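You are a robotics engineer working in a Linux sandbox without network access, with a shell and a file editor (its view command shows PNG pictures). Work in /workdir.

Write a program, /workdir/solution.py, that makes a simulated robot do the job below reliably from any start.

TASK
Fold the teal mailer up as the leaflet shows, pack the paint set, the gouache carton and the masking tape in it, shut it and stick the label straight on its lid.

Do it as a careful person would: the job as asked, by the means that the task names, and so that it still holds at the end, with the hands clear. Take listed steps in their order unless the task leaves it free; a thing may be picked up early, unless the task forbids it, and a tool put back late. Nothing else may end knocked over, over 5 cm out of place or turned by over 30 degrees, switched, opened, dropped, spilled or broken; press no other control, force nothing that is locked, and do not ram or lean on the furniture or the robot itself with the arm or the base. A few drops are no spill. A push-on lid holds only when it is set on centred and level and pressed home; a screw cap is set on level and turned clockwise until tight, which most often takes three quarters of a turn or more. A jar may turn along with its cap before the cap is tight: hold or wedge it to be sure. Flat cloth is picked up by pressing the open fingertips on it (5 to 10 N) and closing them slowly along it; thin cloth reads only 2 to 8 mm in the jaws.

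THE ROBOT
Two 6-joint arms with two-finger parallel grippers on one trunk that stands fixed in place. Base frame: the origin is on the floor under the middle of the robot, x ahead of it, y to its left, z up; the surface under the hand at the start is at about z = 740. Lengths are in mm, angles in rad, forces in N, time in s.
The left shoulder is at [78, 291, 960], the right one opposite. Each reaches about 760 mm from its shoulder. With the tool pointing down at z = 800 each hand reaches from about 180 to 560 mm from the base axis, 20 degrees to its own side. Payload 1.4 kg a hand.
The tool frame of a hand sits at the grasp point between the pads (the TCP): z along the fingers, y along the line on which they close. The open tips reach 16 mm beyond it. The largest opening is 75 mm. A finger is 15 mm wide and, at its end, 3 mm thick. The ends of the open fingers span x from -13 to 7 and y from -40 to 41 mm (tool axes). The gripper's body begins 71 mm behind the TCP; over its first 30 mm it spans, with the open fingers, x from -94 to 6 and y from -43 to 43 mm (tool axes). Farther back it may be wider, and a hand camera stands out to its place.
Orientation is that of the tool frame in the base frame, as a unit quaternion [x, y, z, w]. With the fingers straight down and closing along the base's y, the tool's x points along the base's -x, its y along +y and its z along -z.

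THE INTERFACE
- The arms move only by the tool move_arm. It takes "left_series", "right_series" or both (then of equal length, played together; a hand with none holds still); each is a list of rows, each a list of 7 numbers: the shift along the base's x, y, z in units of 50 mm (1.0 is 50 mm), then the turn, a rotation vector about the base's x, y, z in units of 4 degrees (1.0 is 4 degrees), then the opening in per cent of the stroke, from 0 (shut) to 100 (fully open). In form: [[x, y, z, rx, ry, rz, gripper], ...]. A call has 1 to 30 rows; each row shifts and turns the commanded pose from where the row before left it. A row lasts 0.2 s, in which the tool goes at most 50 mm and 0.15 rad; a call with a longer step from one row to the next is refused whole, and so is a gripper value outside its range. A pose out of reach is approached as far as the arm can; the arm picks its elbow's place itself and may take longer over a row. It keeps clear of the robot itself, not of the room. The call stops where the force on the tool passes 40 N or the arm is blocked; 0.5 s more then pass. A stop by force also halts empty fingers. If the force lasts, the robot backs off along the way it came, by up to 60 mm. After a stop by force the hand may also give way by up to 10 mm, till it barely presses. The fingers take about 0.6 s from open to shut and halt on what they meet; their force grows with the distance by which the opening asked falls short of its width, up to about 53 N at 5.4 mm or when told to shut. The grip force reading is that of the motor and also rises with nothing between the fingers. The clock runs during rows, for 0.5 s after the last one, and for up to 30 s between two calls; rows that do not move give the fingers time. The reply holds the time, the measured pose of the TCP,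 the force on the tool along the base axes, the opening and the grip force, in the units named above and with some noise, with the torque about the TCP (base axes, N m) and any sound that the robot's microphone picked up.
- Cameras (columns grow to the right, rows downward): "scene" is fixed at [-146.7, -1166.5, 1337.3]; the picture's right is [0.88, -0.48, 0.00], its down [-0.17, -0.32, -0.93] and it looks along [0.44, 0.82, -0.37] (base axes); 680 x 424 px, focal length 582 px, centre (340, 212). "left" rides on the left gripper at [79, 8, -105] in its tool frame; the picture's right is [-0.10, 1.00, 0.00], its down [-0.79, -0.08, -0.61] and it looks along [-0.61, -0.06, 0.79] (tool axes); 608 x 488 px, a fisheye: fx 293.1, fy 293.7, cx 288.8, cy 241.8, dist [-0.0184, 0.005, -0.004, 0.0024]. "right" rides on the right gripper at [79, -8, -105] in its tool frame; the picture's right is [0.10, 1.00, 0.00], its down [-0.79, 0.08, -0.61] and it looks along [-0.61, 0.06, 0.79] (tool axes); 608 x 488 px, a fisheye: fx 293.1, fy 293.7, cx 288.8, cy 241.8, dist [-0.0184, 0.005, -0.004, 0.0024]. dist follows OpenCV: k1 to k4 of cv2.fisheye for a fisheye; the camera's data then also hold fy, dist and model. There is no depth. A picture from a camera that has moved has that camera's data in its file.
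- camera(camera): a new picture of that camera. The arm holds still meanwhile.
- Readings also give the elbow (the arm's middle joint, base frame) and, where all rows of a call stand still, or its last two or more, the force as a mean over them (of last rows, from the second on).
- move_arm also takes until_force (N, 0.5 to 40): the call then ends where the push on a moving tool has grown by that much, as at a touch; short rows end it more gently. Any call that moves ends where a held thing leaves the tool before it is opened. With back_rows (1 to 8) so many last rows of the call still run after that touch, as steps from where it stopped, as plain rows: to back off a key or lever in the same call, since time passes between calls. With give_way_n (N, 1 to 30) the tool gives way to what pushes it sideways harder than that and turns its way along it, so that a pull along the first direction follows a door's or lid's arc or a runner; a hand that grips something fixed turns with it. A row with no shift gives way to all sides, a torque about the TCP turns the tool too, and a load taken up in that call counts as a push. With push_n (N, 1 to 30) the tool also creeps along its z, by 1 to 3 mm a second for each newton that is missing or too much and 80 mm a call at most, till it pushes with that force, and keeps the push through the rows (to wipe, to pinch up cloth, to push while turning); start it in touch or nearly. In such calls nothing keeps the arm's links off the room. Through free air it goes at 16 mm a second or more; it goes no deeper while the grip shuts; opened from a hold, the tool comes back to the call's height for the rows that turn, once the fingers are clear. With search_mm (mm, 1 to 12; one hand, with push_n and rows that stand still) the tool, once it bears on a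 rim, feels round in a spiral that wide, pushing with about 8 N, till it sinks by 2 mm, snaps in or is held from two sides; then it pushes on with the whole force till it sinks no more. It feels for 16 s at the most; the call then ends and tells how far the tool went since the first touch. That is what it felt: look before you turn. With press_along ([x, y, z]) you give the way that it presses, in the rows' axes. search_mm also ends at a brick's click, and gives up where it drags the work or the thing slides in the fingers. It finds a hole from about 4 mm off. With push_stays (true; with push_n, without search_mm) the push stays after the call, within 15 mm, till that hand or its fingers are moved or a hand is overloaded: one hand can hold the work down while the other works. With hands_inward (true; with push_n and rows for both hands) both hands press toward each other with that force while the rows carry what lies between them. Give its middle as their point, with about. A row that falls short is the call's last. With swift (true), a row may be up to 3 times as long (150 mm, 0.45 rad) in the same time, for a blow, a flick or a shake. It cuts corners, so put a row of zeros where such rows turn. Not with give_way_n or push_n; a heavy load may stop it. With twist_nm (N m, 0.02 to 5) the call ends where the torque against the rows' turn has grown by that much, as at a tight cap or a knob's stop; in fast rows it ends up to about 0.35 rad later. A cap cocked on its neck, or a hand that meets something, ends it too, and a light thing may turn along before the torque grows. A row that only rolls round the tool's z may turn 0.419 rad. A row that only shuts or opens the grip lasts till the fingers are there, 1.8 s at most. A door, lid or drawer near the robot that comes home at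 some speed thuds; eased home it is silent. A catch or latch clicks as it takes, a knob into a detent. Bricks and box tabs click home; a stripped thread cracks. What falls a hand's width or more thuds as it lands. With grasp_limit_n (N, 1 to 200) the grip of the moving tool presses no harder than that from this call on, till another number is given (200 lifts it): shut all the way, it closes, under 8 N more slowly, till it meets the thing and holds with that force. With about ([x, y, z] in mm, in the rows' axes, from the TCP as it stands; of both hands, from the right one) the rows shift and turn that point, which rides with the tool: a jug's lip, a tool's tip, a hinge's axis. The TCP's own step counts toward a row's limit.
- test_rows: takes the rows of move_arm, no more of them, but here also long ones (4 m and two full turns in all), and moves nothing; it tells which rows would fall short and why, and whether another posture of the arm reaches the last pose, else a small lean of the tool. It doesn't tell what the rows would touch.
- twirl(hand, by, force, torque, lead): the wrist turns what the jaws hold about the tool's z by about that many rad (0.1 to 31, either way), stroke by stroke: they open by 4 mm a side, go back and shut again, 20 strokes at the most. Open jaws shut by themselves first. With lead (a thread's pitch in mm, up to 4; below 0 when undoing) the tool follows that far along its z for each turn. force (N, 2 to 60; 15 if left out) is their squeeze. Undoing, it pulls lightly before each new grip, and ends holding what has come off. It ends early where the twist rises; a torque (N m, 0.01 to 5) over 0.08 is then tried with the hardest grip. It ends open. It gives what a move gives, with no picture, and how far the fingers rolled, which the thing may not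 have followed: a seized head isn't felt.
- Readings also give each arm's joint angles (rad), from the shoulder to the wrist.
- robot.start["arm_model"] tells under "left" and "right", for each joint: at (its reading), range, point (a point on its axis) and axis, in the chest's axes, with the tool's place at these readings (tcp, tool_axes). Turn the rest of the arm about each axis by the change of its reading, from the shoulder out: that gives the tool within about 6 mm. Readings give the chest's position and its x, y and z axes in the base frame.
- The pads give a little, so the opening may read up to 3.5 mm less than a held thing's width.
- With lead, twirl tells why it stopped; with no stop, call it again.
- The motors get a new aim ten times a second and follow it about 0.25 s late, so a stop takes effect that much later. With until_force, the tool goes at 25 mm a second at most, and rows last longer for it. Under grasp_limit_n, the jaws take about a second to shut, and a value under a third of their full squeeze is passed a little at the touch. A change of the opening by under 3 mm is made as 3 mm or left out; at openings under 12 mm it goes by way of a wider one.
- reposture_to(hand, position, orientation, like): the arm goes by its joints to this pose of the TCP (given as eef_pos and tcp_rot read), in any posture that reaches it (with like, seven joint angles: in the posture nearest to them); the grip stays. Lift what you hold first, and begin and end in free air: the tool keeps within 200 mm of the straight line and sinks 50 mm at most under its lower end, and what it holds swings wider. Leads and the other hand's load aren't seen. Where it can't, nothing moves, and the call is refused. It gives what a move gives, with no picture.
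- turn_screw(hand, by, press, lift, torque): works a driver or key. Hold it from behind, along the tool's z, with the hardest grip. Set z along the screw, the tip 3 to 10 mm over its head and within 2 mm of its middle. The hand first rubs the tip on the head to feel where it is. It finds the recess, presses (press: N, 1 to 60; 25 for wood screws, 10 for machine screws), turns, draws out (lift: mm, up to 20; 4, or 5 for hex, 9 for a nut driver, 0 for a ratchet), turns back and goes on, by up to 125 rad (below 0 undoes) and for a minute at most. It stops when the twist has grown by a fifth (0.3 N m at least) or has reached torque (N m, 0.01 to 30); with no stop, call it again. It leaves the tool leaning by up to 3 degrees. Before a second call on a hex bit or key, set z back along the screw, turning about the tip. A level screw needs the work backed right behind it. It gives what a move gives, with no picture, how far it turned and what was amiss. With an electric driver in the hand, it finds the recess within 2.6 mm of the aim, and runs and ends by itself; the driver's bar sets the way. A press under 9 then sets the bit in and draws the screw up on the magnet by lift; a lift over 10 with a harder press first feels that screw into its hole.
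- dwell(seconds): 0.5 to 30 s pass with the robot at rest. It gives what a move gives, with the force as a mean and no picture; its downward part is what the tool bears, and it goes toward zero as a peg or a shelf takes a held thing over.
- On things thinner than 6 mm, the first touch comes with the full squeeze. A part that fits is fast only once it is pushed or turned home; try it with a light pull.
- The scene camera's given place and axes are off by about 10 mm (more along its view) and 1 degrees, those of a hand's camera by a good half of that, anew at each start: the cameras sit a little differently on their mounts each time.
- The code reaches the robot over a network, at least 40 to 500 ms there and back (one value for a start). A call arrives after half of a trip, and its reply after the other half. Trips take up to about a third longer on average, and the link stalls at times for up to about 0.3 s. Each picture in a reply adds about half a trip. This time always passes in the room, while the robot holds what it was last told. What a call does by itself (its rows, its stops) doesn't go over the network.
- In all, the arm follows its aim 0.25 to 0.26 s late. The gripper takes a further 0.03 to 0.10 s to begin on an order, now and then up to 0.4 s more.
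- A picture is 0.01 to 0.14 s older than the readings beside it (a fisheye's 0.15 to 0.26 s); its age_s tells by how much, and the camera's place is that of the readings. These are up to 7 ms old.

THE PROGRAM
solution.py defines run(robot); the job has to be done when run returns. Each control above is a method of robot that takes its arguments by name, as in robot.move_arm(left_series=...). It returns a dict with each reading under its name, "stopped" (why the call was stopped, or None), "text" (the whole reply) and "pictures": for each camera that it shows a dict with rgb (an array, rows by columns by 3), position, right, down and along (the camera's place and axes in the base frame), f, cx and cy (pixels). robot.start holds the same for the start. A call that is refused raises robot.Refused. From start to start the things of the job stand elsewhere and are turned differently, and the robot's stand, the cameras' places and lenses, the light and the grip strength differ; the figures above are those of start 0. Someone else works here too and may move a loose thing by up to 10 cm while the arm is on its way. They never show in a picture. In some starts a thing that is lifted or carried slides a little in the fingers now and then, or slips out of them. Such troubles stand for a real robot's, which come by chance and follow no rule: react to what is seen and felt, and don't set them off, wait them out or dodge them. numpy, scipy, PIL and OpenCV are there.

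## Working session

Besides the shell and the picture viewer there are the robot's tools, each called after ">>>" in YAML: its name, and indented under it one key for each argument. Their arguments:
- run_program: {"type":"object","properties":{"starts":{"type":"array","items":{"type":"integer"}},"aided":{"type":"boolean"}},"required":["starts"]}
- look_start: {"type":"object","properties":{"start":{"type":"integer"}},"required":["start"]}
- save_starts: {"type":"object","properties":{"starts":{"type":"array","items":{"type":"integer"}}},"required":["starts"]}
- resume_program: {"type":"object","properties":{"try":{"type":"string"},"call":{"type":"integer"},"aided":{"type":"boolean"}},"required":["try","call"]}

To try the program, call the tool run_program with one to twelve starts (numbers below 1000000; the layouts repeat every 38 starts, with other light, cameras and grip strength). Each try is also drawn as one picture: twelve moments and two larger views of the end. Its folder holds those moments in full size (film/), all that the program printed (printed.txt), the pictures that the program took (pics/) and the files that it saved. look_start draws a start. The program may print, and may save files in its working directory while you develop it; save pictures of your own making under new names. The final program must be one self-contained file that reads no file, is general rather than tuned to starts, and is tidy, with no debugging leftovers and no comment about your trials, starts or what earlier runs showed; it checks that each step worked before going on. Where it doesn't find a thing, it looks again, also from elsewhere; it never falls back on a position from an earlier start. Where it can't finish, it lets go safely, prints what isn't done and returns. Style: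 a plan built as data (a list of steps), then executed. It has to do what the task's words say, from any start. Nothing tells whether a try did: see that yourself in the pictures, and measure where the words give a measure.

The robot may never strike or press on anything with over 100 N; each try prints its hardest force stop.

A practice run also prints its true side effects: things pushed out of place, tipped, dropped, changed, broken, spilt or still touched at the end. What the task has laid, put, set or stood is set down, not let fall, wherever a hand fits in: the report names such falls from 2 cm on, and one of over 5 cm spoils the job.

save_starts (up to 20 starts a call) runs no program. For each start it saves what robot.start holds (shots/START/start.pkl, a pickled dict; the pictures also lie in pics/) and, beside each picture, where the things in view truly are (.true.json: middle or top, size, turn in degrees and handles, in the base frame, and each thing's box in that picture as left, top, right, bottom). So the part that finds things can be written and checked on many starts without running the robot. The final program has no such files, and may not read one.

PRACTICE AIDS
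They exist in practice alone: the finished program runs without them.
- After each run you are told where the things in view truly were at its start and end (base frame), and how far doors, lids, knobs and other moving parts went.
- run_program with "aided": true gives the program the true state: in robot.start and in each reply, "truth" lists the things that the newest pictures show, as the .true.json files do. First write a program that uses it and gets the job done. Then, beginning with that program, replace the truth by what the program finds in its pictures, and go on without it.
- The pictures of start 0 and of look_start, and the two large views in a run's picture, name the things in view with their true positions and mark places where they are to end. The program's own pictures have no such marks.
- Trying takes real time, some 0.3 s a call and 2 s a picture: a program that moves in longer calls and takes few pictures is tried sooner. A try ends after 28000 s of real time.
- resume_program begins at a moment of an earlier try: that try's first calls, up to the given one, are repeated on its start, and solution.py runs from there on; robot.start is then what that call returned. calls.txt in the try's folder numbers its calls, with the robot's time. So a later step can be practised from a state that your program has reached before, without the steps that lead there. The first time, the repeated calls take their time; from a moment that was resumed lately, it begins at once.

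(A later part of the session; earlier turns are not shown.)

>>> run_program:
  starts: [1900,1901,1902,1903,1904,1905,1906,1907,1908,1909,1910,1911]

```text
start 1900: the program ran to its end; ended at 1465 s after 605 calls; force stops 0; side effects: none; picture: runs/166_start1900/film.png
truly, at the start (base frame, mm): teal mailer middle [474.0, -78.0, 741.0], turned -129.0 degrees; paint set middle [401.0, 197.0, 750.0], turned 83.0 degrees; teal mailer inside top [477.0, -80.0, 743.0], turned -129.0 degrees; gouache carton middle [494.0, 246.0, 751.0], turned 84.0 degrees; masking tape middle [643.0, 205.0, 749.0], turned 25.0 degrees; label middle [513.0, -452.0, 815.0], turned -80.0 degrees; teal mailer right front ear middle [338.0, -115.0, 741.0], turned to -0.0 degrees (shut 90.0, open 0.0); teal mailer right wall top middle [379.0, -196.0, 741.0], turned to 0.0 degrees (shut 90.0, open 0.0); teal mailer right inner wall middle [360.0, -220.0, 741.0], turned to 0.0 degrees (shut 90.0, open 0.0); teal mailer right outer wall middle [399.0, -172.0, 741.0], turned to -0.0 degrees (shut 90.0, open 0.0); teal mailer left front ear middle [482.0, 64.0, 741.0], turned to -0.0 degrees (shut 90.0, open 0.0); teal mailer front wall middle [409.0, -25.0, 741.0], turned to 0.0 degrees (shut 90.0, open 0.0); teal mailer right back ear middle [467.0, -219.0, 741.0], turned to 0.0 degrees (shut 90.0, open 0.0); teal mailer back wall middle [540.0, -130.0, 741.0], turned to -0.0 degrees (shut 90.0, open 0.0); teal mailer left outer wall middle [550.0, 17.0, 741.0], turned to -0.0 degrees (shut 90.0, open 0.0); teal mailer right lid wing middle [541.0, -262.0, 741.0], turned to 0.0 degrees (shut 90.0, open 0.0)
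truly, at the end (base frame, mm): label middle [402.0, -1.0, 797.0], turned -83.0 degrees; teal mailer left wall top middle [385.0, 93.0, 797.0], turned to 82.6 degrees (shut 90.0, open 0.0); teal mailer left outer wall middle [385.0, 96.0, 769.0], turned to 89.5 degrees (shut 90.0, open 0.0); teal mailer left inner wall middle [386.0, 89.0, 770.0], turned to 96.6 degrees (shut 90.0, open 0.0); teal mailer left lid wing middle [387.0, 85.0, 774.0], turned to 88.9 degrees (shut 90.0, open 0.0); teal mailer right wall top middle [414.0, -86.0, 797.0], turned to 83.5 degrees (shut 90.0, open 0.0); teal mailer right outer wall middle [414.0, -89.0, 769.0], turned to 89.5 degrees (shut 90.0, open 0.0); teal mailer right inner wall middle [413.0, -82.0, 770.0], turned to 95.7 degrees (shut 90.0, open 0.0); teal mailer right lid wing middle [413.0, -78.0, 774.0], turned to 88.9 degrees (shut 90.0, open 0.0); label feeder middle [562.0, -443.0, 777.0], turned -80.0 degrees; teal mailer lid middle [400.0, 4.0, 794.0], turned to 91.2 degrees (shut 90.0, open 0.0); teal mailer front wall middle [344.0, -5.0, 769.0], turned to 89.4 degrees (shut 90.0, open 0.0); teal mailer tuck flap middle [347.0, -5.0, 768.0], turned to 89.0 degrees (shut 90.0, open 0.0); teal mailer back wall middle [455.0, 12.0, 769.0], turned to 91.1 degrees (shut 90.0, open 0.0)
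truly, parts that move: teal mailer right front ear turns from 90 (shut) to 0 (open) degrees: -0 at the start, -77.5 to 172 on the way, 89.5 at the end; teal mailer right wall top turns from 90 (shut) to 0 (open) degrees: 0 at the start, 0 to 99 on the way, 83.5 at the end; teal mailer right inner wall turns from 90 (shut) to 0 (open) degrees: 0 at the start, 0 to 98.3 on the way, 95.7 at the end; teal mailer right outer wall turns from 90 (shut) to 0 (open) degrees: -0 at the start, -0.7 to 90.6 on the way, 89.5 at the end; teal mailer left front ear turns from 90 (shut) to 0 (open) degrees: -0 at the start, -77.5 to 172 on the way, 89.5 at the end; teal mailer front wall turns from 90 (shut) to 0 (open) degrees: 0 at the start, 0 to 160.8 on the way, 89.4 at the end; teal mailer right back ear turns from 90 (shut) to 0 (open) degrees: 0 at the start, -10.8 to 162.9 on the way, 89.5 at the end; teal mailer back wall turns from 90 (shut) to 0 (open) degrees: -0 at the start, -0.1 to 139.9 on the way, 91.1 at the end
raise the front wall: the pad slid off the edge
pack the masking tape: stopped in row 2 (left hand): the held thing left the tool; the commanded pose is now the measured one

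start 1901: the program ran to its end; ended at 1406 s after 569 calls; force stops 0; side effects: none; picture: runs/166_start1901/film.png
truly, at the start (base frame, mm): teal mailer middle [467.0, -61.0, 741.0], turned 150.0 degrees; paint set middle [565.0, 399.0, 750.0], turned 26.0 degrees; teal mailer inside top [465.0, -64.0, 743.0], turned 150.0 degrees; gouache carton middle [301.0, 252.0, 751.0], turned -70.0 degrees; masking tape middle [496.0, 263.0, 749.0], turned -9.0 degrees; label middle [580.0, -297.0, 815.0], turned -111.0 degrees; sienna watercolour pan middle [393.0, -658.0, 752.0], turned -91.0 degrees; lime watercolour pan middle [457.0, -657.0, 752.0], turned -84.0 degrees; rose watercolour pan middle [393.0, -704.0, 752.0], turned -90.0 degrees; teal mailer tuck flap middle [346.0, -274.0, 741.0], turned to -0.0 degrees (shut 90.0, open 0.0); teal mailer right inner wall middle [308.0, 29.0, 741.0], turned to 0.0 degrees (shut 90.0, open 0.0); grey watercolour pan middle [457.0, -705.0, 752.0], turned -93.0 degrees; teal mailer right front ear middle [408.0, 68.0, 741.0], turned to -0.0 degrees (shut 90.0, open 0.0); teal mailer right wall top middle [335.0, 14.0, 741.0], turned to 0.0 degrees (shut 90.0, open 0.0); small pan tray middle [425.0, -727.0, 745.0], turned -90.0 degrees; teal mailer right outer wall middle [361.0, -1.0, 741.0], turned to -0.0 degrees (shut 90.0, open 0.0)
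truly, at the end (base frame, mm): label middle [373.0, -7.0, 796.0], turned -92.0 degrees; teal mailer right wall top middle [374.0, -96.0, 797.0], turned to 83.0 degrees (shut 90.0, open 0.0); teal mailer left wall top middle [377.0, 84.0, 797.0], turned to 81.8 degrees (shut 90.0, open 0.0); teal mailer right outer wall middle [374.0, -100.0, 769.0], turned to 89.5 degrees (shut 90.0, open 0.0); teal mailer right inner wall middle [374.0, -92.0, 770.0], turned to 96.2 degrees (shut 90.0, open 0.0); teal mailer right lid wing middle [374.0, -88.0, 774.0], turned to 88.9 degrees (shut 90.0, open 0.0); teal mailer left outer wall middle [377.0, 87.0, 769.0], turned to 89.5 degrees (shut 90.0, open 0.0); teal mailer left inner wall middle [377.0, 80.0, 770.0], turned to 97.3 degrees (shut 90.0, open 0.0); teal mailer left lid wing middle [377.0, 76.0, 774.0], turned to 88.9 degrees (shut 90.0, open 0.0); teal mailer lid middle [376.0, -6.0, 794.0], turned to 91.0 degrees (shut 90.0, open 0.0); teal mailer front wall middle [319.0, -5.0, 769.0], turned to 89.3 degrees (shut 90.0, open 0.0); teal mailer tuck flap middle [322.0, -5.0, 768.0], turned to 88.6 degrees (shut 90.0, open 0.0); label feeder middle [626.0, -314.0, 777.0], turned -111.0 degrees; teal mailer back wall middle [431.0, -7.0, 769.0], turned to 91.1 degrees (shut 90.0, open 0.0); sienna watercolour pan middle [393.0, -658.0, 752.0], turned -91.0 degrees; lime watercolour pan middle [457.0, -657.0, 752.0], turned -84.0 degrees
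truly, parts that move: teal mailer tuck flap turns from 90 (shut) to 0 (open) degrees: -0 at the start, -1.4 to 146.5 on the way, 88.6 at the end; teal mailer right inner wall turns from 90 (shut) to 0 (open) degrees: 0 at the start, 0 to 99.9 on the way, 96.2 at the end; teal mailer right front ear turns from 90 (shut) to 0 (open) degrees: -0 at the start, -77.8 to 172 on the way, 89.5 at the end; teal mailer right wall top turns from 90 (shut) to 0 (open) degrees: 0 at the start, -0.2 to 98.8 on the way, 83 at the end; teal mailer right outer wall turns from 90 (shut) to 0 (open) degrees: -0 at the start, -1 to 90.5 on the way, 89.5 at the end; teal mailer lid turns from 90 (shut) to 0 (open) degrees: -0 at the start, -61.5 to 91.3 on the way, 91 at the end; teal mailer right lid wing turns from 90 (shut) to 0 (open) degrees: 0 at the start, 0 to 160.2 on the way, 88.9 at the end; teal mailer left lid wing turns from 90 (shut) to 0 (open) degrees: 0 at the start, 0 to 161 on the way, 88.9 at the end
raise the front wall: the pad slid off the edge

start 1902: the program ran to its end; ended at 1163 s after 538 calls; force stops 0; side effects: none; picture: runs/166_start1902/film.png
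truly, at the start (base frame, mm): teal mailer middle [349.0, 40.0, 741.0], turned -108.0 degrees; paint set middle [457.0, 430.0, 750.0], turned -48.0 degrees; teal mailer inside top [353.0, 39.0, 743.0], turned -108.0 degrees; gouache carton middle [337.0, 362.0, 751.0], turned -165.0 degrees; masking tape middle [513.0, 333.0, 749.0], turned 30.0 degrees; label middle [456.0, -281.0, 815.0], turned -65.0 degrees; teal mailer right front ear middle [235.0, -43.0, 741.0], turned to -0.0 degrees (shut 90.0, open 0.0); teal mailer front wall middle [270.0, 66.0, 741.0], turned to 0.0 degrees (shut 90.0, open 0.0); teal mailer right outer wall middle [312.0, -75.0, 741.0], turned to -0.0 degrees (shut 90.0, open 0.0); teal mailer right wall top middle [302.0, -104.0, 741.0], turned to 0.0 degrees (shut 90.0, open 0.0); teal mailer left inner wall middle [406.0, 213.0, 741.0], turned to 0.0 degrees (shut 90.0, open 0.0); teal mailer left wall top middle [397.0, 184.0, 741.0], turned to 0.0 degrees (shut 90.0, open 0.0); teal mailer left front ear middle [306.0, 175.0, 741.0], turned to -0.0 degrees (shut 90.0, open 0.0); teal mailer right inner wall middle [293.0, -133.0, 741.0], turned to 0.0 degrees (shut 90.0, open 0.0); teal mailer left outer wall middle [387.0, 155.0, 741.0], turned to -0.0 degrees (shut 90.0, open 0.0); teal mailer right back ear middle [392.0, -95.0, 741.0], turned to 0.0 degrees (shut 90.0, open 0.0)
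truly, at the end (base frame, mm): label middle [395.0, 9.0, 796.0], turned -86.0 degrees; label feeder middle [502.0, -260.0, 777.0], turned -65.0 degrees; teal mailer left wall top middle [389.0, 100.0, 797.0], turned to 82.8 degrees (shut 90.0, open 0.0); sienna watercolour pan middle [343.0, -558.0, 752.0], turned -91.0 degrees; teal mailer right wall top middle [405.0, -79.0, 797.0], turned to 80.4 degrees (shut 90.0, open 0.0); teal mailer left outer wall middle [389.0, 104.0, 769.0], turned to 89.5 degrees (shut 90.0, open 0.0); teal mailer left inner wall middle [390.0, 97.0, 770.0], turned to 96.4 degrees (shut 90.0, open 0.0); teal mailer left lid wing middle [390.0, 93.0, 774.0], turned to 88.9 degrees (shut 90.0, open 0.0); teal mailer right outer wall middle [406.0, -83.0, 769.0], turned to 89.6 degrees (shut 90.0, open 0.0); lime watercolour pan middle [407.0, -557.0, 752.0], turned -84.0 degrees; teal mailer right inner wall middle [405.0, -75.0, 771.0], turned to 98.7 degrees (shut 90.0, open 0.0); teal mailer right lid wing middle [405.0, -71.0, 774.0], turned to 88.9 degrees (shut 90.0, open 0.0); rose watercolour pan middle [343.0, -603.0, 752.0], turned -90.0 degrees; grey watercolour pan middle [407.0, -605.0, 752.0], turned -93.0 degrees; small pan tray middle [375.0, -627.0, 745.0], turned -90.0 degrees; teal mailer front wall middle [341.0, 6.0, 769.0], turned to 89.3 degrees (shut 90.0, open 0.0)
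truly, parts that move: teal mailer right front ear turns from 90 (shut) to 0 (open) degrees: -0 at the start, -77.9 to 172 on the way, 89.5 at the end; teal mailer front wall turns from 90 (shut) to 0 (open) degrees: 0 at the start, 0 to 160.9 on the way, 89.3 at the end; teal mailer right outer wall turns from 90 (shut) to 0 (open) degrees: -0 at the start, -1.1 to 90.5 on the way, 89.6 at the end; teal mailer right wall top turns from 90 (shut) to 0 (open) degrees: 0 at the start, 0 to 99.1 on the way, 80.4 at the end; teal mailer left inner wall turns from 90 (shut) to 0 (open) degrees: 0 at the start, 0 to 102.8 on the way, 96.4 at the end; teal mailer left wall top turns from 90 (shut) to 0 (open) degrees: 0 at the start, 0 to 99.1 on the way, 82.8 at the end; teal mailer left front ear turns from 90 (shut) to 0 (open) degrees: -0 at the start, -77.9 to 172 on the way, 89.5 at the end; teal mailer right inner wall turns from 90 (shut) to 0 (open) degrees: 0 at the start, 0 to 109.4 on the way, 98.7 at the end

start 1903: the program ran to its end; ended at 1154 s after 565 calls; force stops 0; side effects: none; picture: runs/166_start1903/film.png
truly, at the start (base frame, mm): teal mailer middle [418.0, -197.0, 741.0], turned -114.0 degrees; paint set middle [330.0, 216.0, 750.0], turned -89.0 degrees; teal mailer inside top [422.0, -199.0, 743.0], turned -114.0 degrees; gouache carton middle [460.0, 110.0, 751.0], turned 21.0 degrees; masking tape middle [255.0, -8.0, 749.0], turned 12.0 degrees; label middle [401.0, -458.0, 815.0], turned -108.0 degrees; teal mailer left front ear middle [388.0, -59.0, 741.0], turned to -0.0 degrees (shut 90.0, open 0.0); teal mailer right front ear middle [297.0, -270.0, 741.0], turned to -0.0 degrees (shut 90.0, open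 0.0); teal mailer right outer wall middle [370.0, -308.0, 741.0], turned to -0.0 degrees (shut 90.0, open 0.0); teal mailer right wall top middle [358.0, -337.0, 741.0], turned to 0.0 degrees (shut 90.0, open 0.0); teal mailer front wall middle [341.0, -164.0, 741.0], turned to 0.0 degrees (shut 90.0, open 0.0); teal mailer right inner wall middle [345.0, -364.0, 741.0], turned to 0.0 degrees (shut 90.0, open 0.0); teal mailer left wall top middle [479.0, -58.0, 741.0], turned to 0.0 degrees (shut 90.0, open 0.0); teal mailer left outer wall middle [467.0, -86.0, 741.0], turned to -0.0 degrees (shut 90.0, open 0.0); teal mailer left inner wall middle [491.0, -30.0, 741.0], turned to 0.0 degrees (shut 90.0, open 0.0); teal mailer right back ear middle [448.0, -336.0, 741.0], turned to 0.0 degrees (shut 90.0, open 0.0)
truly, at the end (base frame, mm): label middle [397.0, -3.0, 796.0], turned -81.0 degrees; label feeder middle [448.0, -473.0, 777.0], turned -108.0 degrees; teal mailer left wall top middle [386.0, 87.0, 797.0], turned to 83.4 degrees (shut 90.0, open 0.0); teal mailer right wall top middle [415.0, -91.0, 797.0], turned to 82.9 degrees (shut 90.0, open 0.0); teal mailer left outer wall middle [385.0, 90.0, 769.0], turned to 89.5 degrees (shut 90.0, open 0.0); teal mailer left inner wall middle [386.0, 83.0, 770.0], turned to 95.8 degrees (shut 90.0, open 0.0); teal mailer left lid wing middle [387.0, 80.0, 774.0], turned to 88.9 degrees (shut 90.0, open 0.0); teal mailer right outer wall middle [415.0, -94.0, 769.0], turned to 89.5 degrees (shut 90.0, open 0.0); teal mailer right inner wall middle [414.0, -87.0, 770.0], turned to 96.3 degrees (shut 90.0, open 0.0); teal mailer right lid wing middle [414.0, -83.0, 774.0], turned to 88.9 degrees (shut 90.0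, open 0.0); teal mailer front wall middle [344.0, -11.0, 769.0], turned to 89.3 degrees (shut 90.0, open 0.0); teal mailer tuck flap middle [347.0, -10.0, 768.0], turned to 88.3 degrees (shut 90.0, open 0.0); teal mailer lid middle [401.0, -2.0, 794.0], turned to 91.2 degrees (shut 90.0, open 0.0)
truly, parts that move: teal mailer left front ear turns from 90 (shut) to 0 (open) degrees: -0 at the start, -78.7 to 172 on the way, 89.5 at the end; teal mailer right front ear turns from 90 (shut) to 0 (open) degrees: -0 at the start, -78.7 to 172 on the way, 89.5 at the end; teal mailer right outer wall turns from 90 (shut) to 0 (open) degrees: -0 at the start, -0.6 to 90.5 on the way, 89.5 at the end; teal mailer right wall top turns from 90 (shut) to 0 (open) degrees: 0 at the start, 0 to 99.2 on the way, 82.9 at the end; teal mailer front wall turns from 90 (shut) to 0 (open) degrees: 0 at the start, 0 to 161.2 on the way, 89.3 at the end; teal mailer right inner wall turns from 90 (shut) to 0 (open) degrees: 0 at the start, 0 to 109.1 on the way, 96.3 at the end; teal mailer left wall top turns from 90 (shut) to 0 (open) degrees: 0 at the start, 0 to 99.3 on the way, 83.4 at the end; teal mailer left outer wall turns from 90 (shut) to 0 (open) degrees: -0 at the start, -0 to 90.5 on the way, 89.5 at the end
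raise the front wall: the pad slid off the edge

start 1904: the program ran to its end; ended at 1408 s after 596 calls; force stops 0; side effects: none; picture: runs/166_start1904/film.png
truly, at the start (base frame, mm): teal mailer middle [316.0, 39.0, 741.0], turned -114.0 degrees; paint set middle [234.0, 280.0, 750.0], turned -54.0 degrees; teal mailer inside top [319.0, 38.0, 743.0], turned -114.0 degrees; gouache carton middle [511.0, 151.0, 751.0], turned 42.0 degrees; masking tape middle [352.0, 375.0, 749.0], turned -5.0 degrees; label middle [452.0, -267.0, 815.0], turned -125.0 degrees; teal mailer right outer wall middle [267.0, -71.0, 741.0], turned to -0.0 degrees (shut 90.0, open 0.0); teal mailer right wall top middle [254.0, -100.0, 741.0], turned to 0.0 degrees (shut 90.0, open 0.0); teal mailer right front ear middle [194.0, -32.0, 741.0], turned to -0.0 degrees (shut 90.0, open 0.0); teal mailer right back ear middle [345.0, -99.0, 741.0], turned to 0.0 degrees (shut 90.0, open 0.0); teal mailer right inner wall middle [242.0, -127.0, 741.0], turned to 0.0 degrees (shut 90.0, open 0.0); teal mailer front wall middle [239.0, 73.0, 741.0], turned to 0.0 degrees (shut 90.0, open 0.0); teal mailer left wall top middle [377.0, 178.0, 741.0], turned to 0.0 degrees (shut 90.0, open 0.0); teal mailer left front ear middle [286.0, 178.0, 741.0], turned to -0.0 degrees (shut 90.0, open 0.0); teal mailer left inner wall middle [389.0, 206.0, 741.0], turned to 0.0 degrees (shut 90.0, open 0.0); teal mailer back wall middle [393.0, 5.0, 741.0], turned to -0.0 degrees (shut 90.0, open 0.0)
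truly, at the end (base frame, mm): label middle [384.0, -13.0, 797.0], turned -82.0 degrees; label feeder middle [493.0, -296.0, 777.0], turned -125.0 degrees; teal mailer right wall top middle [400.0, -100.0, 797.0], turned to 80.9 degrees (shut 90.0, open 0.0); teal mailer left wall top middle [370.0, 78.0, 797.0], turned to 83.4 degrees (shut 90.0, open 0.0); teal mailer right outer wall middle [401.0, -103.0, 769.0], turned to 89.6 degrees (shut 90.0, open 0.0); teal mailer left outer wall middle [369.0, 81.0, 769.0], turned to 89.5 degrees (shut 90.0, open 0.0); teal mailer right inner wall middle [400.0, -96.0, 771.0], turned to 98.2 degrees (shut 90.0, open 0.0); teal mailer right lid wing middle [399.0, -92.0, 774.0], turned to 88.9 degrees (shut 90.0, open 0.0); teal mailer left inner wall middle [371.0, 74.0, 770.0], turned to 95.8 degrees (shut 90.0, open 0.0); teal mailer left lid wing middle [371.0, 70.0, 774.0], turned to 88.9 degrees (shut 90.0, open 0.0); teal mailer front wall middle [329.0, -20.0, 769.0], turned to 89.3 degrees (shut 90.0, open 0.0); teal mailer tuck flap middle [332.0, -20.0, 768.0], turned to 88.9 degrees (shut 90.0, open 0.0); teal mailer lid middle [386.0, -11.0, 794.0], turned to 91.1 degrees (shut 90.0, open 0.0); sienna watercolour pan middle [293.0, -658.0, 752.0], turned -91.0 degrees; lime watercolour pan middle [357.0, -657.0, 752.0], turned -84.0 degrees; teal mailer back wall middle [440.0, -2.0, 769.0], turned to 91.2 degrees (shut 90.0, open 0.0)
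truly, parts that move: teal mailer right outer wall turns from 90 (shut) to 0 (open) degrees: -0 at the start, -1.1 to 90.5 on the way, 89.6 at the end; teal mailer right wall top turns from 90 (shut) to 0 (open) degrees: 0 at the start, 0 to 99 on the way, 80.9 at the end; teal mailer right front ear turns from 90 (shut) to 0 (open) degrees: -0 at the start, -78.7 to 172 on the way, 89.5 at the end; teal mailer right back ear turns from 90 (shut) to 0 (open) degrees: 0 at the start, -7.8 to 160.3 on the way, 89.5 at the end; teal mailer right inner wall turns from 90 (shut) to 0 (open) degrees: 0 at the start, 0 to 109.6 on the way, 98.2 at the end; teal mailer front wall turns from 90 (shut) to 0 (open) degrees: 0 at the start, 0 to 161.1 on the way, 89.3 at the end; teal mailer left wall top turns from 90 (shut) to 0 (open) degrees: 0 at the start, -0.3 to 99.2 on the way, 83.4 at the end; teal mailer left front ear turns from 90 (shut) to 0 (open) degrees: -0 at the start, -78.7 to 172 on the way, 89.5 at the end
set the goods out of the way: the jaws shut to 0 mm on the gouache carton
raise the front wall: the pad slid off the edge

start 1905: the program ran to its end; ended at 1380 s after 583 calls; force stops 0; side effects: none; picture: runs/166_start1905/film.png
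truly, at the start (base frame, mm): teal mailer middle [331.0, -57.0, 741.0], turned -113.0 degrees; paint set middle [353.0, 215.0, 750.0], turned -117.0 degrees; teal mailer inside top [334.0, -59.0, 743.0], turned -113.0 degrees; gouache carton middle [457.0, 405.0, 751.0], turned -126.0 degrees; masking tape middle [464.0, 259.0, 749.0], turned 6.0 degrees; label middle [484.0, -357.0, 815.0], turned -74.0 degrees; teal mailer back wall middle [408.0, -90.0, 741.0], turned to -0.0 degrees (shut 90.0, open 0.0); teal mailer right outer wall middle [283.0, -169.0, 741.0], turned to -0.0 degrees (shut 90.0, open 0.0); teal mailer front wall middle [254.0, -25.0, 741.0], turned to 0.0 degrees (shut 90.0, open 0.0); teal mailer right back ear middle [362.0, -195.0, 741.0], turned to 0.0 degrees (shut 90.0, open 0.0); teal mailer right front ear middle [210.0, -131.0, 741.0], turned to -0.0 degrees (shut 90.0, open 0.0); teal mailer right wall top middle [271.0, -197.0, 741.0], turned to 0.0 degrees (shut 90.0, open 0.0); teal mailer left inner wall middle [402.0, 110.0, 741.0], turned to 0.0 degrees (shut 90.0, open 0.0); teal mailer left wall top middle [390.0, 82.0, 741.0], turned to 0.0 degrees (shut 90.0, open 0.0); teal mailer right inner wall middle [259.0, -225.0, 741.0], turned to 0.0 degrees (shut 90.0, open 0.0); teal mailer left outer wall middle [378.0, 54.0, 741.0], turned to -0.0 degrees (shut 90.0, open 0.0)
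truly, at the end (base frame, mm): label middle [389.0, -10.0, 797.0], turned -86.0 degrees; teal mailer right wall top middle [397.0, -99.0, 797.0], turned to 81.7 degrees (shut 90.0, open 0.0); teal mailer left wall top middle [384.0, 81.0, 797.0], turned to 82.0 degrees (shut 90.0, open 0.0); label feeder middle [532.0, -343.0, 777.0], turned -74.0 degrees; teal mailer right outer wall middle [397.0, -102.0, 769.0], turned to 89.5 degrees (shut 90.0, open 0.0); teal mailer right inner wall middle [397.0, -95.0, 770.0], turned to 97.5 degrees (shut 90.0, open 0.0); teal mailer right lid wing middle [397.0, -91.0, 774.0], turned to 88.9 degrees (shut 90.0, open 0.0); teal mailer left outer wall middle [384.0, 85.0, 769.0], turned to 89.5 degrees (shut 90.0, open 0.0); teal mailer left inner wall middle [385.0, 78.0, 770.0], turned to 97.2 degrees (shut 90.0, open 0.0); teal mailer left lid wing middle [385.0, 74.0, 774.0], turned to 88.9 degrees (shut 90.0, open 0.0); sienna watercolour pan middle [343.0, -608.0, 752.0], turned -91.0 degrees; lime watercolour pan middle [407.0, -607.0, 752.0], turned -84.0 degrees; teal mailer front wall middle [334.0, -13.0, 769.0], turned to 89.3 degrees (shut 90.0, open 0.0); teal mailer tuck flap middle [337.0, -12.0, 768.0], turned to 88.7 degrees (shut 90.0, open 0.0); teal mailer lid middle [391.0, -9.0, 794.0], turned to 91.1 degrees (shut 90.0, open 0.0); rose watercolour pan middle [343.0, -654.0, 752.0], turned -90.0 degrees
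truly, parts that move: teal mailer back wall turns from 90 (shut) to 0 (open) degrees: -0 at the start, -0.1 to 138.1 on the way, 91.2 at the end; teal mailer right outer wall turns from 90 (shut) to 0 (open) degrees: -0 at the start, -1.2 to 90.5 on the way, 89.5 at the end; teal mailer front wall turns from 90 (shut) to 0 (open) degrees: 0 at the start, 0 to 160.7 on the way, 89.3 at the end; teal mailer right back ear turns from 90 (shut) to 0 (open) degrees: 0 at the start, -7.1 to 155.7 on the way, 89.5 at the end; teal mailer right front ear turns from 90 (shut) to 0 (open) degrees: -0 at the start, -77.2 to 172 on the way, 89.5 at the end; teal mailer right wall top turns from 90 (shut) to 0 (open) degrees: 0 at the start, 0 to 99.1 on the way, 81.7 at the end; teal mailer left inner wall turns from 90 (shut) to 0 (open) degrees: 0 at the start, 0 to 99.9 on the way, 97.2 at the end; teal mailer left wall top turns from 90 (shut) to 0 (open) degrees: 0 at the start, 0 to 99 on the way, 82 at the end

start 1906: the program ran to its end; ended at 1446 s after 630 calls; force stops 1, the hardest at 40 N; side effects: none; picture: runs/166_start1906/film.png
truly, at the start (base frame, mm): teal mailer middle [464.0, -103.0, 741.0], turned -171.0 degrees; paint set middle [593.0, 133.0, 750.0], turned 83.0 degrees; teal mailer inside top [464.0, -107.0, 743.0], turned -171.0 degrees; gouache carton middle [443.0, 156.0, 751.0], turned -153.0 degrees; masking tape middle [561.0, 317.0, 749.0], turned -164.0 degrees; label middle [486.0, -448.0, 815.0], turned -98.0 degrees; label feeder middle [536.0, -455.0, 777.0], turned -98.0 degrees; sienna watercolour pan middle [393.0, -758.0, 752.0], turned -91.0 degrees; teal mailer right lid wing middle [389.0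, -285.0, 741.0], turned to 0.0 degrees (shut 90.0, open 0.0); teal mailer tuck flap middle [502.0, -345.0, 741.0], turned to -0.0 degrees (shut 90.0, open 0.0); lime watercolour pan middle [457.0, -757.0, 752.0], turned -84.0 degrees; rose watercolour pan middle [393.0, -804.0, 752.0], turned -90.0 degrees; teal mailer lid middle [489.0, -268.0, 741.0], turned to -0.0 degrees (shut 90.0, open 0.0); grey watercolour pan middle [457.0, -805.0, 752.0], turned -93.0 degrees; small pan tray middle [425.0, -827.0, 745.0], turned -90.0 degrees; teal mailer right back ear middle [363.0, -203.0, 741.0], turned to 0.0 degrees (shut 90.0, open 0.0)
truly, at the end (base frame, mm): label middle [402.0, -12.0, 797.0], turned -85.0 degrees; teal mailer right wall top middle [410.0, -98.0, 797.0], turned to 82.2 degrees (shut 90.0, open 0.0); teal mailer left wall top middle [390.0, 81.0, 797.0], turned to 82.7 degrees (shut 90.0, open 0.0); teal mailer right outer wall middle [411.0, -101.0, 769.0], turned to 89.5 degrees (shut 90.0, open 0.0); teal mailer right inner wall middle [410.0, -94.0, 770.0], turned to 97.0 degrees (shut 90.0, open 0.0); teal mailer right lid wing middle [410.0, -90.0, 774.0], turned to 88.9 degrees (shut 90.0, open 0.0); teal mailer left outer wall middle [389.0, 85.0, 769.0], turned to 89.5 degrees (shut 90.0, open 0.0); teal mailer left inner wall middle [390.0, 78.0, 770.0], turned to 96.5 degrees (shut 90.0, open 0.0); teal mailer left lid wing middle [391.0, 74.0, 774.0], turned to 88.9 degrees (shut 90.0, open 0.0); label feeder middle [536.0, -455.0, 777.0], turned -98.0 degrees; teal mailer front wall middle [344.0, -15.0, 769.0], turned to 89.4 degrees (shut 90.0, open 0.0); teal mailer tuck flap middle [347.0, -14.0, 768.0], turned to 88.7 degrees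 (shut 90.0, open 0.0); teal mailer lid middle [400.0, -8.0, 794.0], turned to 91.2 degrees (shut 90.0, open 0.0); teal mailer back wall middle [456.0, -2.0, 769.0], turned to 91.1 degrees (shut 90.0, open 0.0)
truly, parts that move: teal mailer right lid wing turns from 90 (shut) to 0 (open) degrees: 0 at the start, 0 to 160.3 on the way, 88.9 at the end; teal mailer tuck flap turns from 90 (shut) to 0 (open) degrees: -0 at the start, -1.5 to 148.8 on the way, 88.7 at the end; teal mailer lid turns from 90 (shut) to 0 (open) degrees: -0 at the start, -63.6 to 91.3 on the way, 91.2 at the end; teal mailer right back ear turns from 90 (shut) to 0 (open) degrees: 0 at the start, -12.3 to 165.5 on the way, 89.5 at the end; teal mailer right inner wall turns from 90 (shut) to 0 (open) degrees: 0 at the start, 0 to 109.4 on the way, 97 at the end; teal mailer right wall top turns from 90 (shut) to 0 (open) degrees: 0 at the start, 0 to 98.6 on the way, 82.2 at the end; teal mailer right outer wall turns from 90 (shut) to 0 (open) degrees: -0 at the start, -0.4 to 90.6 on the way, 89.5 at the end; teal mailer back wall turns from 90 (shut) to 0 (open) degrees: -0 at the start, -0 to 140.6 on the way, 91.1 at the end
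raise the back wall: stopped in row 4 (right hand): the force on the tool passed its limit at 40 N (the readings are from after the stop); the commanded pose is now the measured one
pack the gouache carton: stopped in row 1 (left hand): the held thing left the tool; the commanded pose is now the measured one

start 1907: the program ran to its end; ended at 1172 s after 531 calls; force stops 0; side effects: none; picture: runs/166_start1907/film.png
truly, at the start (base frame, mm): teal mailer middle [384.0, -132.0, 741.0], turned -3.0 degrees; paint set middle [526.0, 389.0, 750.0], turned 35.0 degrees; teal mailer inside top [384.0, -128.0, 743.0], turned -3.0 degrees; gouache carton middle [268.0, 199.0, 751.0], turned -84.0 degrees; masking tape middle [342.0, 341.0, 749.0], turned -139.0 degrees; label middle [330.0, -360.0, 815.0], turned -68.0 degrees; teal mailer left outer wall middle [263.0, -124.0, 741.0], turned to -0.0 degrees (shut 90.0, open 0.0); teal mailer left wall top middle [232.0, -122.0, 741.0], turned to -0.0 degrees (shut 90.0, open 0.0); teal mailer left back ear middle [274.0, -42.0, 741.0], turned to 0.0 degrees (shut 90.0, open 0.0); teal mailer left front ear middle [264.0, -207.0, 741.0], turned to -0.0 degrees (shut 90.0, open 0.0); teal mailer back wall middle [389.0, -48.0, 741.0], turned to -0.0 degrees (shut 90.0, open 0.0); teal mailer left inner wall middle [202.0, -120.0, 741.0], turned to -0.0 degrees (shut 90.0, open 0.0); teal mailer front wall middle [379.0, -215.0, 741.0], turned to 0.0 degrees (shut 90.0, open 0.0); teal mailer left lid wing middle [292.0, 42.0, 741.0], turned to 0.0 degrees (shut 90.0, open 0.0); teal mailer lid middle [394.0, 35.0, 741.0], turned to -0.0 degrees (shut 90.0, open 0.0); teal mailer right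 outer wall middle [504.0, -139.0, 741.0], turned to -0.0 degrees (shut 90.0, open 0.0)
truly, at the end (base frame, mm): label middle [385.0, -2.0, 797.0], turned -86.0 degrees; label feeder middle [376.0, -341.0, 777.0], turned -68.0 degrees; teal mailer left wall top middle [378.0, 88.0, 797.0], turned to 82.1 degrees (shut 90.0, open 0.0); teal mailer right wall top middle [389.0, -92.0, 797.0], turned to 80.4 degrees (shut 90.0, open 0.0); teal mailer left outer wall middle [378.0, 91.0, 769.0], turned to 89.5 degrees (shut 90.0, open 0.0); teal mailer right outer wall middle [389.0, -96.0, 769.0], turned to 89.6 degrees (shut 90.0, open 0.0); teal mailer left inner wall middle [379.0, 84.0, 770.0], turned to 97.1 degrees (shut 90.0, open 0.0); teal mailer right inner wall middle [389.0, -89.0, 771.0], turned to 98.7 degrees (shut 90.0, open 0.0); teal mailer left lid wing middle [379.0, 80.0, 774.0], turned to 88.9 degrees (shut 90.0, open 0.0); teal mailer right lid wing middle [389.0, -85.0, 774.0], turned to 88.9 degrees (shut 90.0, open 0.0); teal mailer front wall middle [327.0, -6.0, 769.0], turned to 89.3 degrees (shut 90.0, open 0.0); teal mailer tuck flap middle [330.0, -5.0, 768.0], turned to 88.5 degrees (shut 90.0, open 0.0); teal mailer lid middle [384.0, -2.0, 794.0], turned to 91.0 degrees (shut 90.0, open 0.0); sienna watercolour pan middle [343.0, -658.0, 752.0], turned -91.0 degrees; lime watercolour pan middle [407.0, -657.0, 752.0], turned -84.0 degrees; teal mailer back wall middle [440.0, 1.0, 769.0], turned to 91.1 degrees (shut 90.0, open 0.0)
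truly, parts that move: teal mailer left outer wall turns from 90 (shut) to 0 (open) degrees: -0 at the start, -1.1 to 90.5 on the way, 89.5 at the end; teal mailer left wall top turns from 90 (shut) to 0 (open) degrees: -0 at the start, -0.1 to 99.1 on the way, 82.1 at the end; teal mailer left back ear turns from 90 (shut) to 0 (open) degrees: 0 at the start, -8 to 167 on the way, 89.5 at the end; teal mailer left front ear turns from 90 (shut) to 0 (open) degrees: -0 at the start, -77.5 to 172 on the way, 89.5 at the end; teal mailer back wall turns from 90 (shut) to 0 (open) degrees: -0 at the start, -0 to 138.6 on the way, 91.1 at the end; teal mailer left inner wall turns from 90 (shut) to 0 (open) degrees: -0 at the start, -0.1 to 103.6 on the way, 97.1 at the end; teal mailer front wall turns from 90 (shut) to 0 (open) degrees: 0 at the start, 0 to 160.8 on the way, 89.3 at the end; teal mailer left lid wing turns from 90 (shut) to 0 (open) degrees: 0 at the start, 0 to 161.1 on the way, 88.9 at the end

start 1908: the program ran to its end; ended at 1280 s after 583 calls; force stops 0; side effects: none; picture: runs/166_start1908/film.png
truly, at the start (base frame, mm): teal mailer middle [345.0, -65.0, 741.0], turned 175.0 degrees; paint set middle [210.0, 134.0, 750.0], turned -29.0 degrees; teal mailer inside top [345.0, -69.0, 743.0], turned 175.0 degrees; gouache carton middle [405.0, 234.0, 751.0], turned 52.0 degrees; masking tape middle [411.0, 116.0, 749.0], turned -66.0 degrees; label middle [319.0, -498.0, 815.0], turned -65.0 degrees; teal mailer lid middle [330.0, -231.0, 741.0], turned to -0.0 degrees (shut 90.0, open 0.0); teal mailer back wall middle [338.0, -149.0, 741.0], turned to -0.0 degrees (shut 90.0, open 0.0); teal mailer front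 wall middle [352.0, 18.0, 741.0], turned to 0.0 degrees (shut 90.0, open 0.0); teal mailer left lid wing middle [432.0, -241.0, 741.0], turned to 0.0 degrees (shut 90.0, open 0.0); teal mailer right front ear middle [238.0, 27.0, 741.0], turned to -0.0 degrees (shut 90.0, open 0.0); teal mailer left back ear middle [452.0, -158.0, 741.0], turned to 0.0 degrees (shut 90.0, open 0.0); teal mailer tuck flap middle [324.0, -310.0, 741.0], turned to -0.0 degrees (shut 90.0, open 0.0); teal mailer right lid wing middle [229.0, -223.0, 741.0], turned to 0.0 degrees (shut 90.0, open 0.0); teal mailer right back ear middle [223.0, -138.0, 741.0], turned to 0.0 degrees (shut 90.0, open 0.0); teal mailer left outer wall middle [466.0, -76.0, 741.0], turned to -0.0 degrees (shut 90.0, open 0.0)
truly, at the end (base frame, mm): label middle [405.0, 0.0, 796.0], turned -83.0 degrees; label feeder middle [365.0, -477.0, 777.0], turned -65.0 degrees; teal mailer left wall top middle [395.0, 93.0, 797.0], turned to 83.2 degrees (shut 90.0, open 0.0); teal mailer left outer wall middle [395.0, 96.0, 769.0], turned to 89.5 degrees (shut 90.0, open 0.0); teal mailer left inner wall middle [396.0, 89.0, 770.0], turned to 96.0 degrees (shut 90.0, open 0.0); teal mailer right wall top middle [421.0, -86.0, 797.0], turned to 81.0 degrees (shut 90.0, open 0.0); teal mailer left lid wing middle [397.0, 85.0, 774.0], turned to 88.9 degrees (shut 90.0, open 0.0); teal mailer right outer wall middle [422.0, -89.0, 769.0], turned to 89.6 degrees (shut 90.0, open 0.0); teal mailer right inner wall middle [421.0, -82.0, 771.0], turned to 98.2 degrees (shut 90.0, open 0.0); teal mailer right lid wing middle [420.0, -78.0, 774.0], turned to 88.9 degrees (shut 90.0, open 0.0); teal mailer front wall middle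 [352.0, -4.0, 769.0], turned to 89.3 degrees (shut 90.0, open 0.0); teal mailer tuck flap middle [355.0, -4.0, 768.0], turned to 88.8 degrees (shut 90.0, open 0.0); teal mailer lid middle [409.0, 4.0, 794.0], turned to 91.1 degrees (shut 90.0, open 0.0); mailer leaflet middle [675.0, 215.0, 873.0], turned -90.0 degrees
truly, parts that move: teal mailer lid turns from 90 (shut) to 0 (open) degrees: -0 at the start, -65.8 to 91.3 on the way, 91.1 at the end; teal mailer back wall turns from 90 (shut) to 0 (open) degrees: -0 at the start, -0 to 140.3 on the way, 91.2 at the end; teal mailer front wall turns from 90 (shut) to 0 (open) degrees: 0 at the start, 0 to 160.8 on the way, 89.3 at the end; teal mailer left lid wing turns from 90 (shut) to 0 (open) degrees: 0 at the start, -0.1 to 163.5 on the way, 88.9 at the end; teal mailer right front ear turns from 90 (shut) to 0 (open) degrees: -0 at the start, -77.6 to 172 on the way, 89.5 at the end; teal mailer left back ear turns from 90 (shut) to 0 (open) degrees: 0 at the start, -11.6 to 164.7 on the way, 89.5 at the end; teal mailer tuck flap turns from 90 (shut) to 0 (open) degrees: -0 at the start, -1.5 to 149.5 on the way, 88.8 at the end; teal mailer right lid wing turns from 90 (shut) to 0 (open) degrees: 0 at the start, 0 to 154.8 on the way, 88.9 at the end

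start 1909: the program ran to its end; ended at 1196 s after 557 calls; force stops 0; side effects: none; picture: runs/166_start1909/film.png
truly, at the start (base frame, mm): teal mailer middle [319.0, 6.0, 741.0], turned -124.0 degrees; paint set middle [285.0, 323.0, 750.0], turned -120.0 degrees; teal mailer inside top [322.0, 4.0, 743.0], turned -124.0 degrees; gouache carton middle [407.0, 408.0, 751.0], turned -86.0 degrees; masking tape middle [498.0, 363.0, 749.0], turned -79.0 degrees; label middle [312.0, -316.0, 815.0], turned -113.0 degrees; teal mailer left front ear middle [315.0, 148.0, 741.0], turned to -0.0 degrees (shut 90.0, open 0.0); teal mailer left inner wall middle [422.0, 157.0, 741.0], turned to 0.0 degrees (shut 90.0, open 0.0); teal mailer left wall top middle [405.0, 132.0, 741.0], turned to 0.0 degrees (shut 90.0, open 0.0); teal mailer left outer wall middle [387.0, 106.0, 741.0], turned to -0.0 degrees (shut 90.0, open 0.0); teal mailer right outer wall middle [250.0, -94.0, 741.0], turned to -0.0 degrees (shut 90.0, open 0.0); teal mailer right front ear middle [186.0, -42.0, 741.0], turned to -0.0 degrees (shut 90.0, open 0.0); teal mailer front wall middle [250.0, 54.0, 741.0], turned to 0.0 degrees (shut 90.0, open 0.0); teal mailer right wall top middle [233.0, -119.0, 741.0], turned to 0.0 degrees (shut 90.0, open 0.0); teal mailer right inner wall middle [216.0, -144.0, 741.0], turned to 0.0 degrees (shut 90.0, open 0.0); teal mailer right back ear middle [322.0, -135.0, 741.0], turned to 0.0 degrees (shut 90.0, open 0.0)
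truly, at the end (base frame, mm): label middle [375.0, 0.0, 796.0], turned -88.0 degrees; label feeder middle [356.0, -338.0, 777.0], turned -111.0 degrees; teal mailer right wall top middle [381.0, -91.0, 797.0], turned to 81.3 degrees (shut 90.0, open 0.0); teal mailer left wall top middle [373.0, 89.0, 797.0], turned to 84.2 degrees (shut 90.0, open 0.0); teal mailer right outer wall middle [381.0, -95.0, 769.0], turned to 89.6 degrees (shut 90.0, open 0.0); teal mailer right inner wall middle [381.0, -88.0, 771.0], turned to 97.9 degrees (shut 90.0, open 0.0); teal mailer right lid wing middle [381.0, -84.0, 774.0], turned to 88.9 degrees (shut 90.0, open 0.0); teal mailer left outer wall middle [373.0, 92.0, 769.0], turned to 89.5 degrees (shut 90.0, open 0.0); teal mailer left inner wall middle [373.0, 85.0, 770.0], turned to 95.0 degrees (shut 90.0, open 0.0); teal mailer left lid wing middle [373.0, 81.0, 774.0], turned to 88.9 degrees (shut 90.0, open 0.0); teal mailer front wall middle [320.0, -4.0, 769.0], turned to 89.3 degrees (shut 90.0, open 0.0); teal mailer tuck flap middle [323.0, -4.0, 768.0], turned to 88.9 degrees (shut 90.0, open 0.0); teal mailer lid middle [377.0, -1.0, 794.0], turned to 91.2 degrees (shut 90.0, open 0.0); sienna watercolour pan middle [293.0, -658.0, 752.0], turned -91.0 degrees; lime watercolour pan middle [357.0, -657.0, 752.0], turned -84.0 degrees; teal mailer back wall middle [433.0, 1.0, 769.0], turned to 91.1 degrees (shut 90.0, open 0.0)
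truly, parts that move: teal mailer left front ear turns from 90 (shut) to 0 (open) degrees: -0 at the start, -78.4 to 172 on the way, 89.5 at the end; teal mailer left inner wall turns from 90 (shut) to 0 (open) degrees: 0 at the start, 0 to 106.1 on the way, 95 at the end; teal mailer left wall top turns from 90 (shut) to 0 (open) degrees: 0 at the start, 0 to 99.1 on the way, 84.2 at the end; teal mailer left outer wall turns from 90 (shut) to 0 (open) degrees: -0 at the start, -0.6 to 90.5 on the way, 89.5 at the end; teal mailer right outer wall turns from 90 (shut) to 0 (open) degrees: -0 at the start, -0.5 to 90.5 on the way, 89.6 at the end; teal mailer right front ear turns from 90 (shut) to 0 (open) degrees: -0 at the start, -78.4 to 172 on the way, 89.5 at the end; teal mailer front wall turns from 90 (shut) to 0 (open) degrees: 0 at the start, 0 to 161.1 on the way, 89.3 at the end; teal mailer right wall top turns from 90 (shut) to 0 (open) degrees: 0 at the start, 0 to 97.5 on the way, 81.3 at the end
raise the front wall: the pad slid off the edge

start 1910: the program ran to its end; ended at 1223 s after 582 calls; force stops 0; side effects: none; picture: runs/166_start1910/film.png
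truly, at the start (base frame, mm): teal mailer middle [508.0, 29.0, 741.0], turned 75.0 degrees; paint set middle [276.0, 386.0, 750.0], turned 109.0 degrees; teal mailer inside top [504.0, 30.0, 743.0], turned 75.0 degrees; gouache carton middle [385.0, 503.0, 751.0], turned 176.0 degrees; masking tape middle [407.0, 302.0, 749.0], turned -173.0 degrees; label middle [358.0, -238.0, 815.0], turned -122.0 degrees; label feeder middle [400.0, -265.0, 777.0], turned -122.0 degrees; teal mailer right lid wing middle [373.0, 171.0, 741.0], turned to 0.0 degrees (shut 90.0, open 0.0); sienna watercolour pan middle [343.0, -558.0, 752.0], turned -91.0 degrees; lime watercolour pan middle [407.0, -557.0, 752.0], turned -84.0 degrees; teal mailer tuck flap middle [271.0, 93.0, 741.0], turned to -0.0 degrees (shut 90.0, open 0.0); rose watercolour pan middle [343.0, -604.0, 752.0], turned -90.0 degrees; teal mailer right back ear middle [458.0, 161.0, 741.0], turned to 0.0 degrees (shut 90.0, open 0.0); teal mailer lid middle [347.0, 73.0, 741.0], turned to -0.0 degrees (shut 90.0, open 0.0); grey watercolour pan middle [407.0, -605.0, 752.0], turned -93.0 degrees; small pan tray middle [375.0, -627.0, 745.0], turned -90.0 degrees
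truly, at the end (base frame, mm): label middle [384.0, 2.0, 796.0], turned -88.0 degrees; label feeder middle [400.0, -265.0, 777.0], turned -122.0 degrees; teal mailer right wall top middle [388.0, -91.0, 797.0], turned to 82.5 degrees (shut 90.0, open 0.0); teal mailer left wall top middle [383.0, 89.0, 797.0], turned to 81.6 degrees (shut 90.0, open 0.0); sienna watercolour pan middle [343.0, -558.0, 752.0], turned -91.0 degrees; teal mailer right outer wall middle [388.0, -95.0, 769.0], turned to 89.5 degrees (shut 90.0, open 0.0); teal mailer left outer wall middle [383.0, 92.0, 769.0], turned to 89.6 degrees (shut 90.0, open 0.0); teal mailer right inner wall middle [388.0, -88.0, 770.0], turned to 96.7 degrees (shut 90.0, open 0.0); teal mailer right lid wing middle [388.0, -84.0, 774.0], turned to 88.9 degrees (shut 90.0, open 0.0); teal mailer left inner wall middle [383.0, 85.0, 770.0], turned to 97.6 degrees (shut 90.0, open 0.0); teal mailer left lid wing middle [383.0, 81.0, 774.0], turned to 88.9 degrees (shut 90.0, open 0.0); lime watercolour pan middle [407.0, -557.0, 752.0], turned -84.0 degrees; rose watercolour pan middle [343.0, -604.0, 752.0], turned -90.0 degrees; grey watercolour pan middle [407.0, -605.0, 752.0], turned -93.0 degrees; teal mailer front wall middle [329.0, -3.0, 769.0], turned to 89.2 degrees (shut 90.0, open 0.0); teal mailer tuck flap middle [332.0, -3.0, 768.0], turned to 88.4 degrees (shut 90.0, open 0.0)
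truly, parts that move: teal mailer right lid wing turns from 90 (shut) to 0 (open) degrees: 0 at the start, 0 to 155.6 on the way, 88.9 at the end; teal mailer tuck flap turns from 90 (shut) to 0 (open) degrees: -0 at the start, -1.5 to 146.6 on the way, 88.4 at the end; teal mailer right back ear turns from 90 (shut) to 0 (open) degrees: 0 at the start, -5.5 to 155.4 on the way, 89.5 at the end; teal mailer lid turns from 90 (shut) to 0 (open) degrees: -0 at the start, -61.2 to 91.2 on the way, 91.2 at the end; teal mailer left inner wall turns from 90 (shut) to 0 (open) degrees: 0 at the start, 0 to 106.4 on the way, 97.6 at the end; teal mailer back wall turns from 90 (shut) to 0 (open) degrees: -0 at the start, -0 to 137.3 on the way, 91.2 at the end; teal mailer left lid wing turns from 90 (shut) to 0 (open) degrees: 0 at the start, 0 to 159.9 on the way, 88.9 at the end; teal mailer left back ear turns from 90 (shut) to 0 (open) degrees: 0 at the start, -5.5 to 171.1 on the way, 89.5 at the end
shut the lid: the flap is caught

start 1911: the program ran to its end; ended at 1070 s after 523 calls; force stops 0; side effects: none; picture: runs/166_start1911/film.png
truly, at the start (base frame, mm): teal mailer middle [424.0, 25.0, 741.0], turned -67.0 degrees; paint set middle [518.0, 330.0, 750.0], turned 20.0 degrees; teal mailer inside top [428.0, 27.0, 743.0], turned -67.0 degrees; gouache carton middle [405.0, 340.0, 751.0], turned 161.0 degrees; masking tape middle [441.0, 507.0, 749.0], turned 161.0 degrees; label middle [473.0, -305.0, 815.0], turned -85.0 degrees; teal mailer left inner wall middle [353.0, 193.0, 741.0], turned to 0.0 degrees (shut 90.0, open 0.0); sienna watercolour pan middle [393.0, -558.0, 752.0], turned -91.0 degrees; teal mailer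 left wall top middle [365.0, 165.0, 741.0], turned to 0.0 degrees (shut 90.0, open 0.0); teal mailer left outer wall middle [377.0, 136.0, 741.0], turned to -0.0 degrees (shut 90.0, open 0.0); lime watercolour pan middle [457.0, -557.0, 752.0], turned -84.0 degrees; rose watercolour pan middle [393.0, -603.0, 752.0], turned -90.0 degrees; label feeder middle [523.0, -301.0, 777.0], turned -85.0 degrees; teal mailer left front ear middle [303.0, 98.0, 741.0], turned to -0.0 degrees (shut 90.0, open 0.0); teal mailer left back ear middle [455.0, 163.0, 741.0], turned to 0.0 degrees (shut 90.0, open 0.0); grey watercolour pan middle [457.0, -605.0, 752.0], turned -93.0 degrees
truly, at the end (base frame, mm): label middle [407.0, -3.0, 796.0], turned -87.0 degrees; label feeder middle [523.0, -301.0, 777.0], turned -85.0 degrees; teal mailer right wall top middle [411.0, -91.0, 797.0], turned to 82.9 degrees (shut 90.0, open 0.0); teal mailer left wall top middle [398.0, 89.0, 797.0], turned to 81.0 degrees (shut 90.0, open 0.0); sienna watercolour pan middle [393.0, -558.0, 752.0], turned -91.0 degrees; teal mailer right outer wall middle [411.0, -94.0, 769.0], turned to 89.5 degrees (shut 90.0, open 0.0); teal mailer left outer wall middle [398.0, 93.0, 769.0], turned to 89.6 degrees (shut 90.0, open 0.0); teal mailer right inner wall middle [411.0, -87.0, 770.0], turned to 96.3 degrees (shut 90.0, open 0.0); teal mailer right lid wing middle [411.0, -83.0, 774.0], turned to 88.9 degrees (shut 90.0, open 0.0); teal mailer left inner wall middle [398.0, 86.0, 771.0], turned to 98.2 degrees (shut 90.0, open 0.0); teal mailer left lid wing middle [399.0, 82.0, 774.0], turned to 88.9 degrees (shut 90.0, open 0.0); lime watercolour pan middle [457.0, -557.0, 752.0], turned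 -84.0 degrees; rose watercolour pan middle [393.0, -603.0, 752.0], turned -90.0 degrees; teal mailer front wall middle [348.0, -5.0, 769.0], turned to 89.4 degrees (shut 90.0, open 0.0); teal mailer tuck flap middle [351.0, -4.0, 768.0], turned to 89.0 degrees (shut 90.0, open 0.0); teal mailer lid middle [405.0, 0.0, 794.0], turned to 91.1 degrees (shut 90.0, open 0.0)
truly, parts that move: teal mailer left inner wall turns from 90 (shut) to 0 (open) degrees: 0 at the start, 0 to 108.3 on the way, 98.2 at the end; teal mailer left wall top turns from 90 (shut) to 0 (open) degrees: 0 at the start, -0.1 to 99.2 on the way, 81 at the end; teal mailer left outer wall turns from 90 (shut) to 0 (open) degrees: -0 at the start, -0.9 to 90.5 on the way, 89.6 at the end; teal mailer left front ear turns from 90 (shut) to 0 (open) degrees: -0 at the start, -78 to 172 on the way, 89.5 at the end; teal mailer left back ear turns from 90 (shut) to 0 (open) degrees: 0 at the start, -3 to 161.8 on the way, 89.5 at the end; teal mailer right front ear turns from 90 (shut) to 0 (open) degrees: -0 at the start, -78 to 172 on the way, 89.5 at the end; teal mailer left lid wing turns from 90 (shut) to 0 (open) degrees: 0 at the start, 0 to 161.5 on the way, 88.9 at the end; teal mailer front wall turns from 90 (shut) to 0 (open) degrees: 0 at the start, 0 to 160.9 on the way, 89.4 at the end
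```

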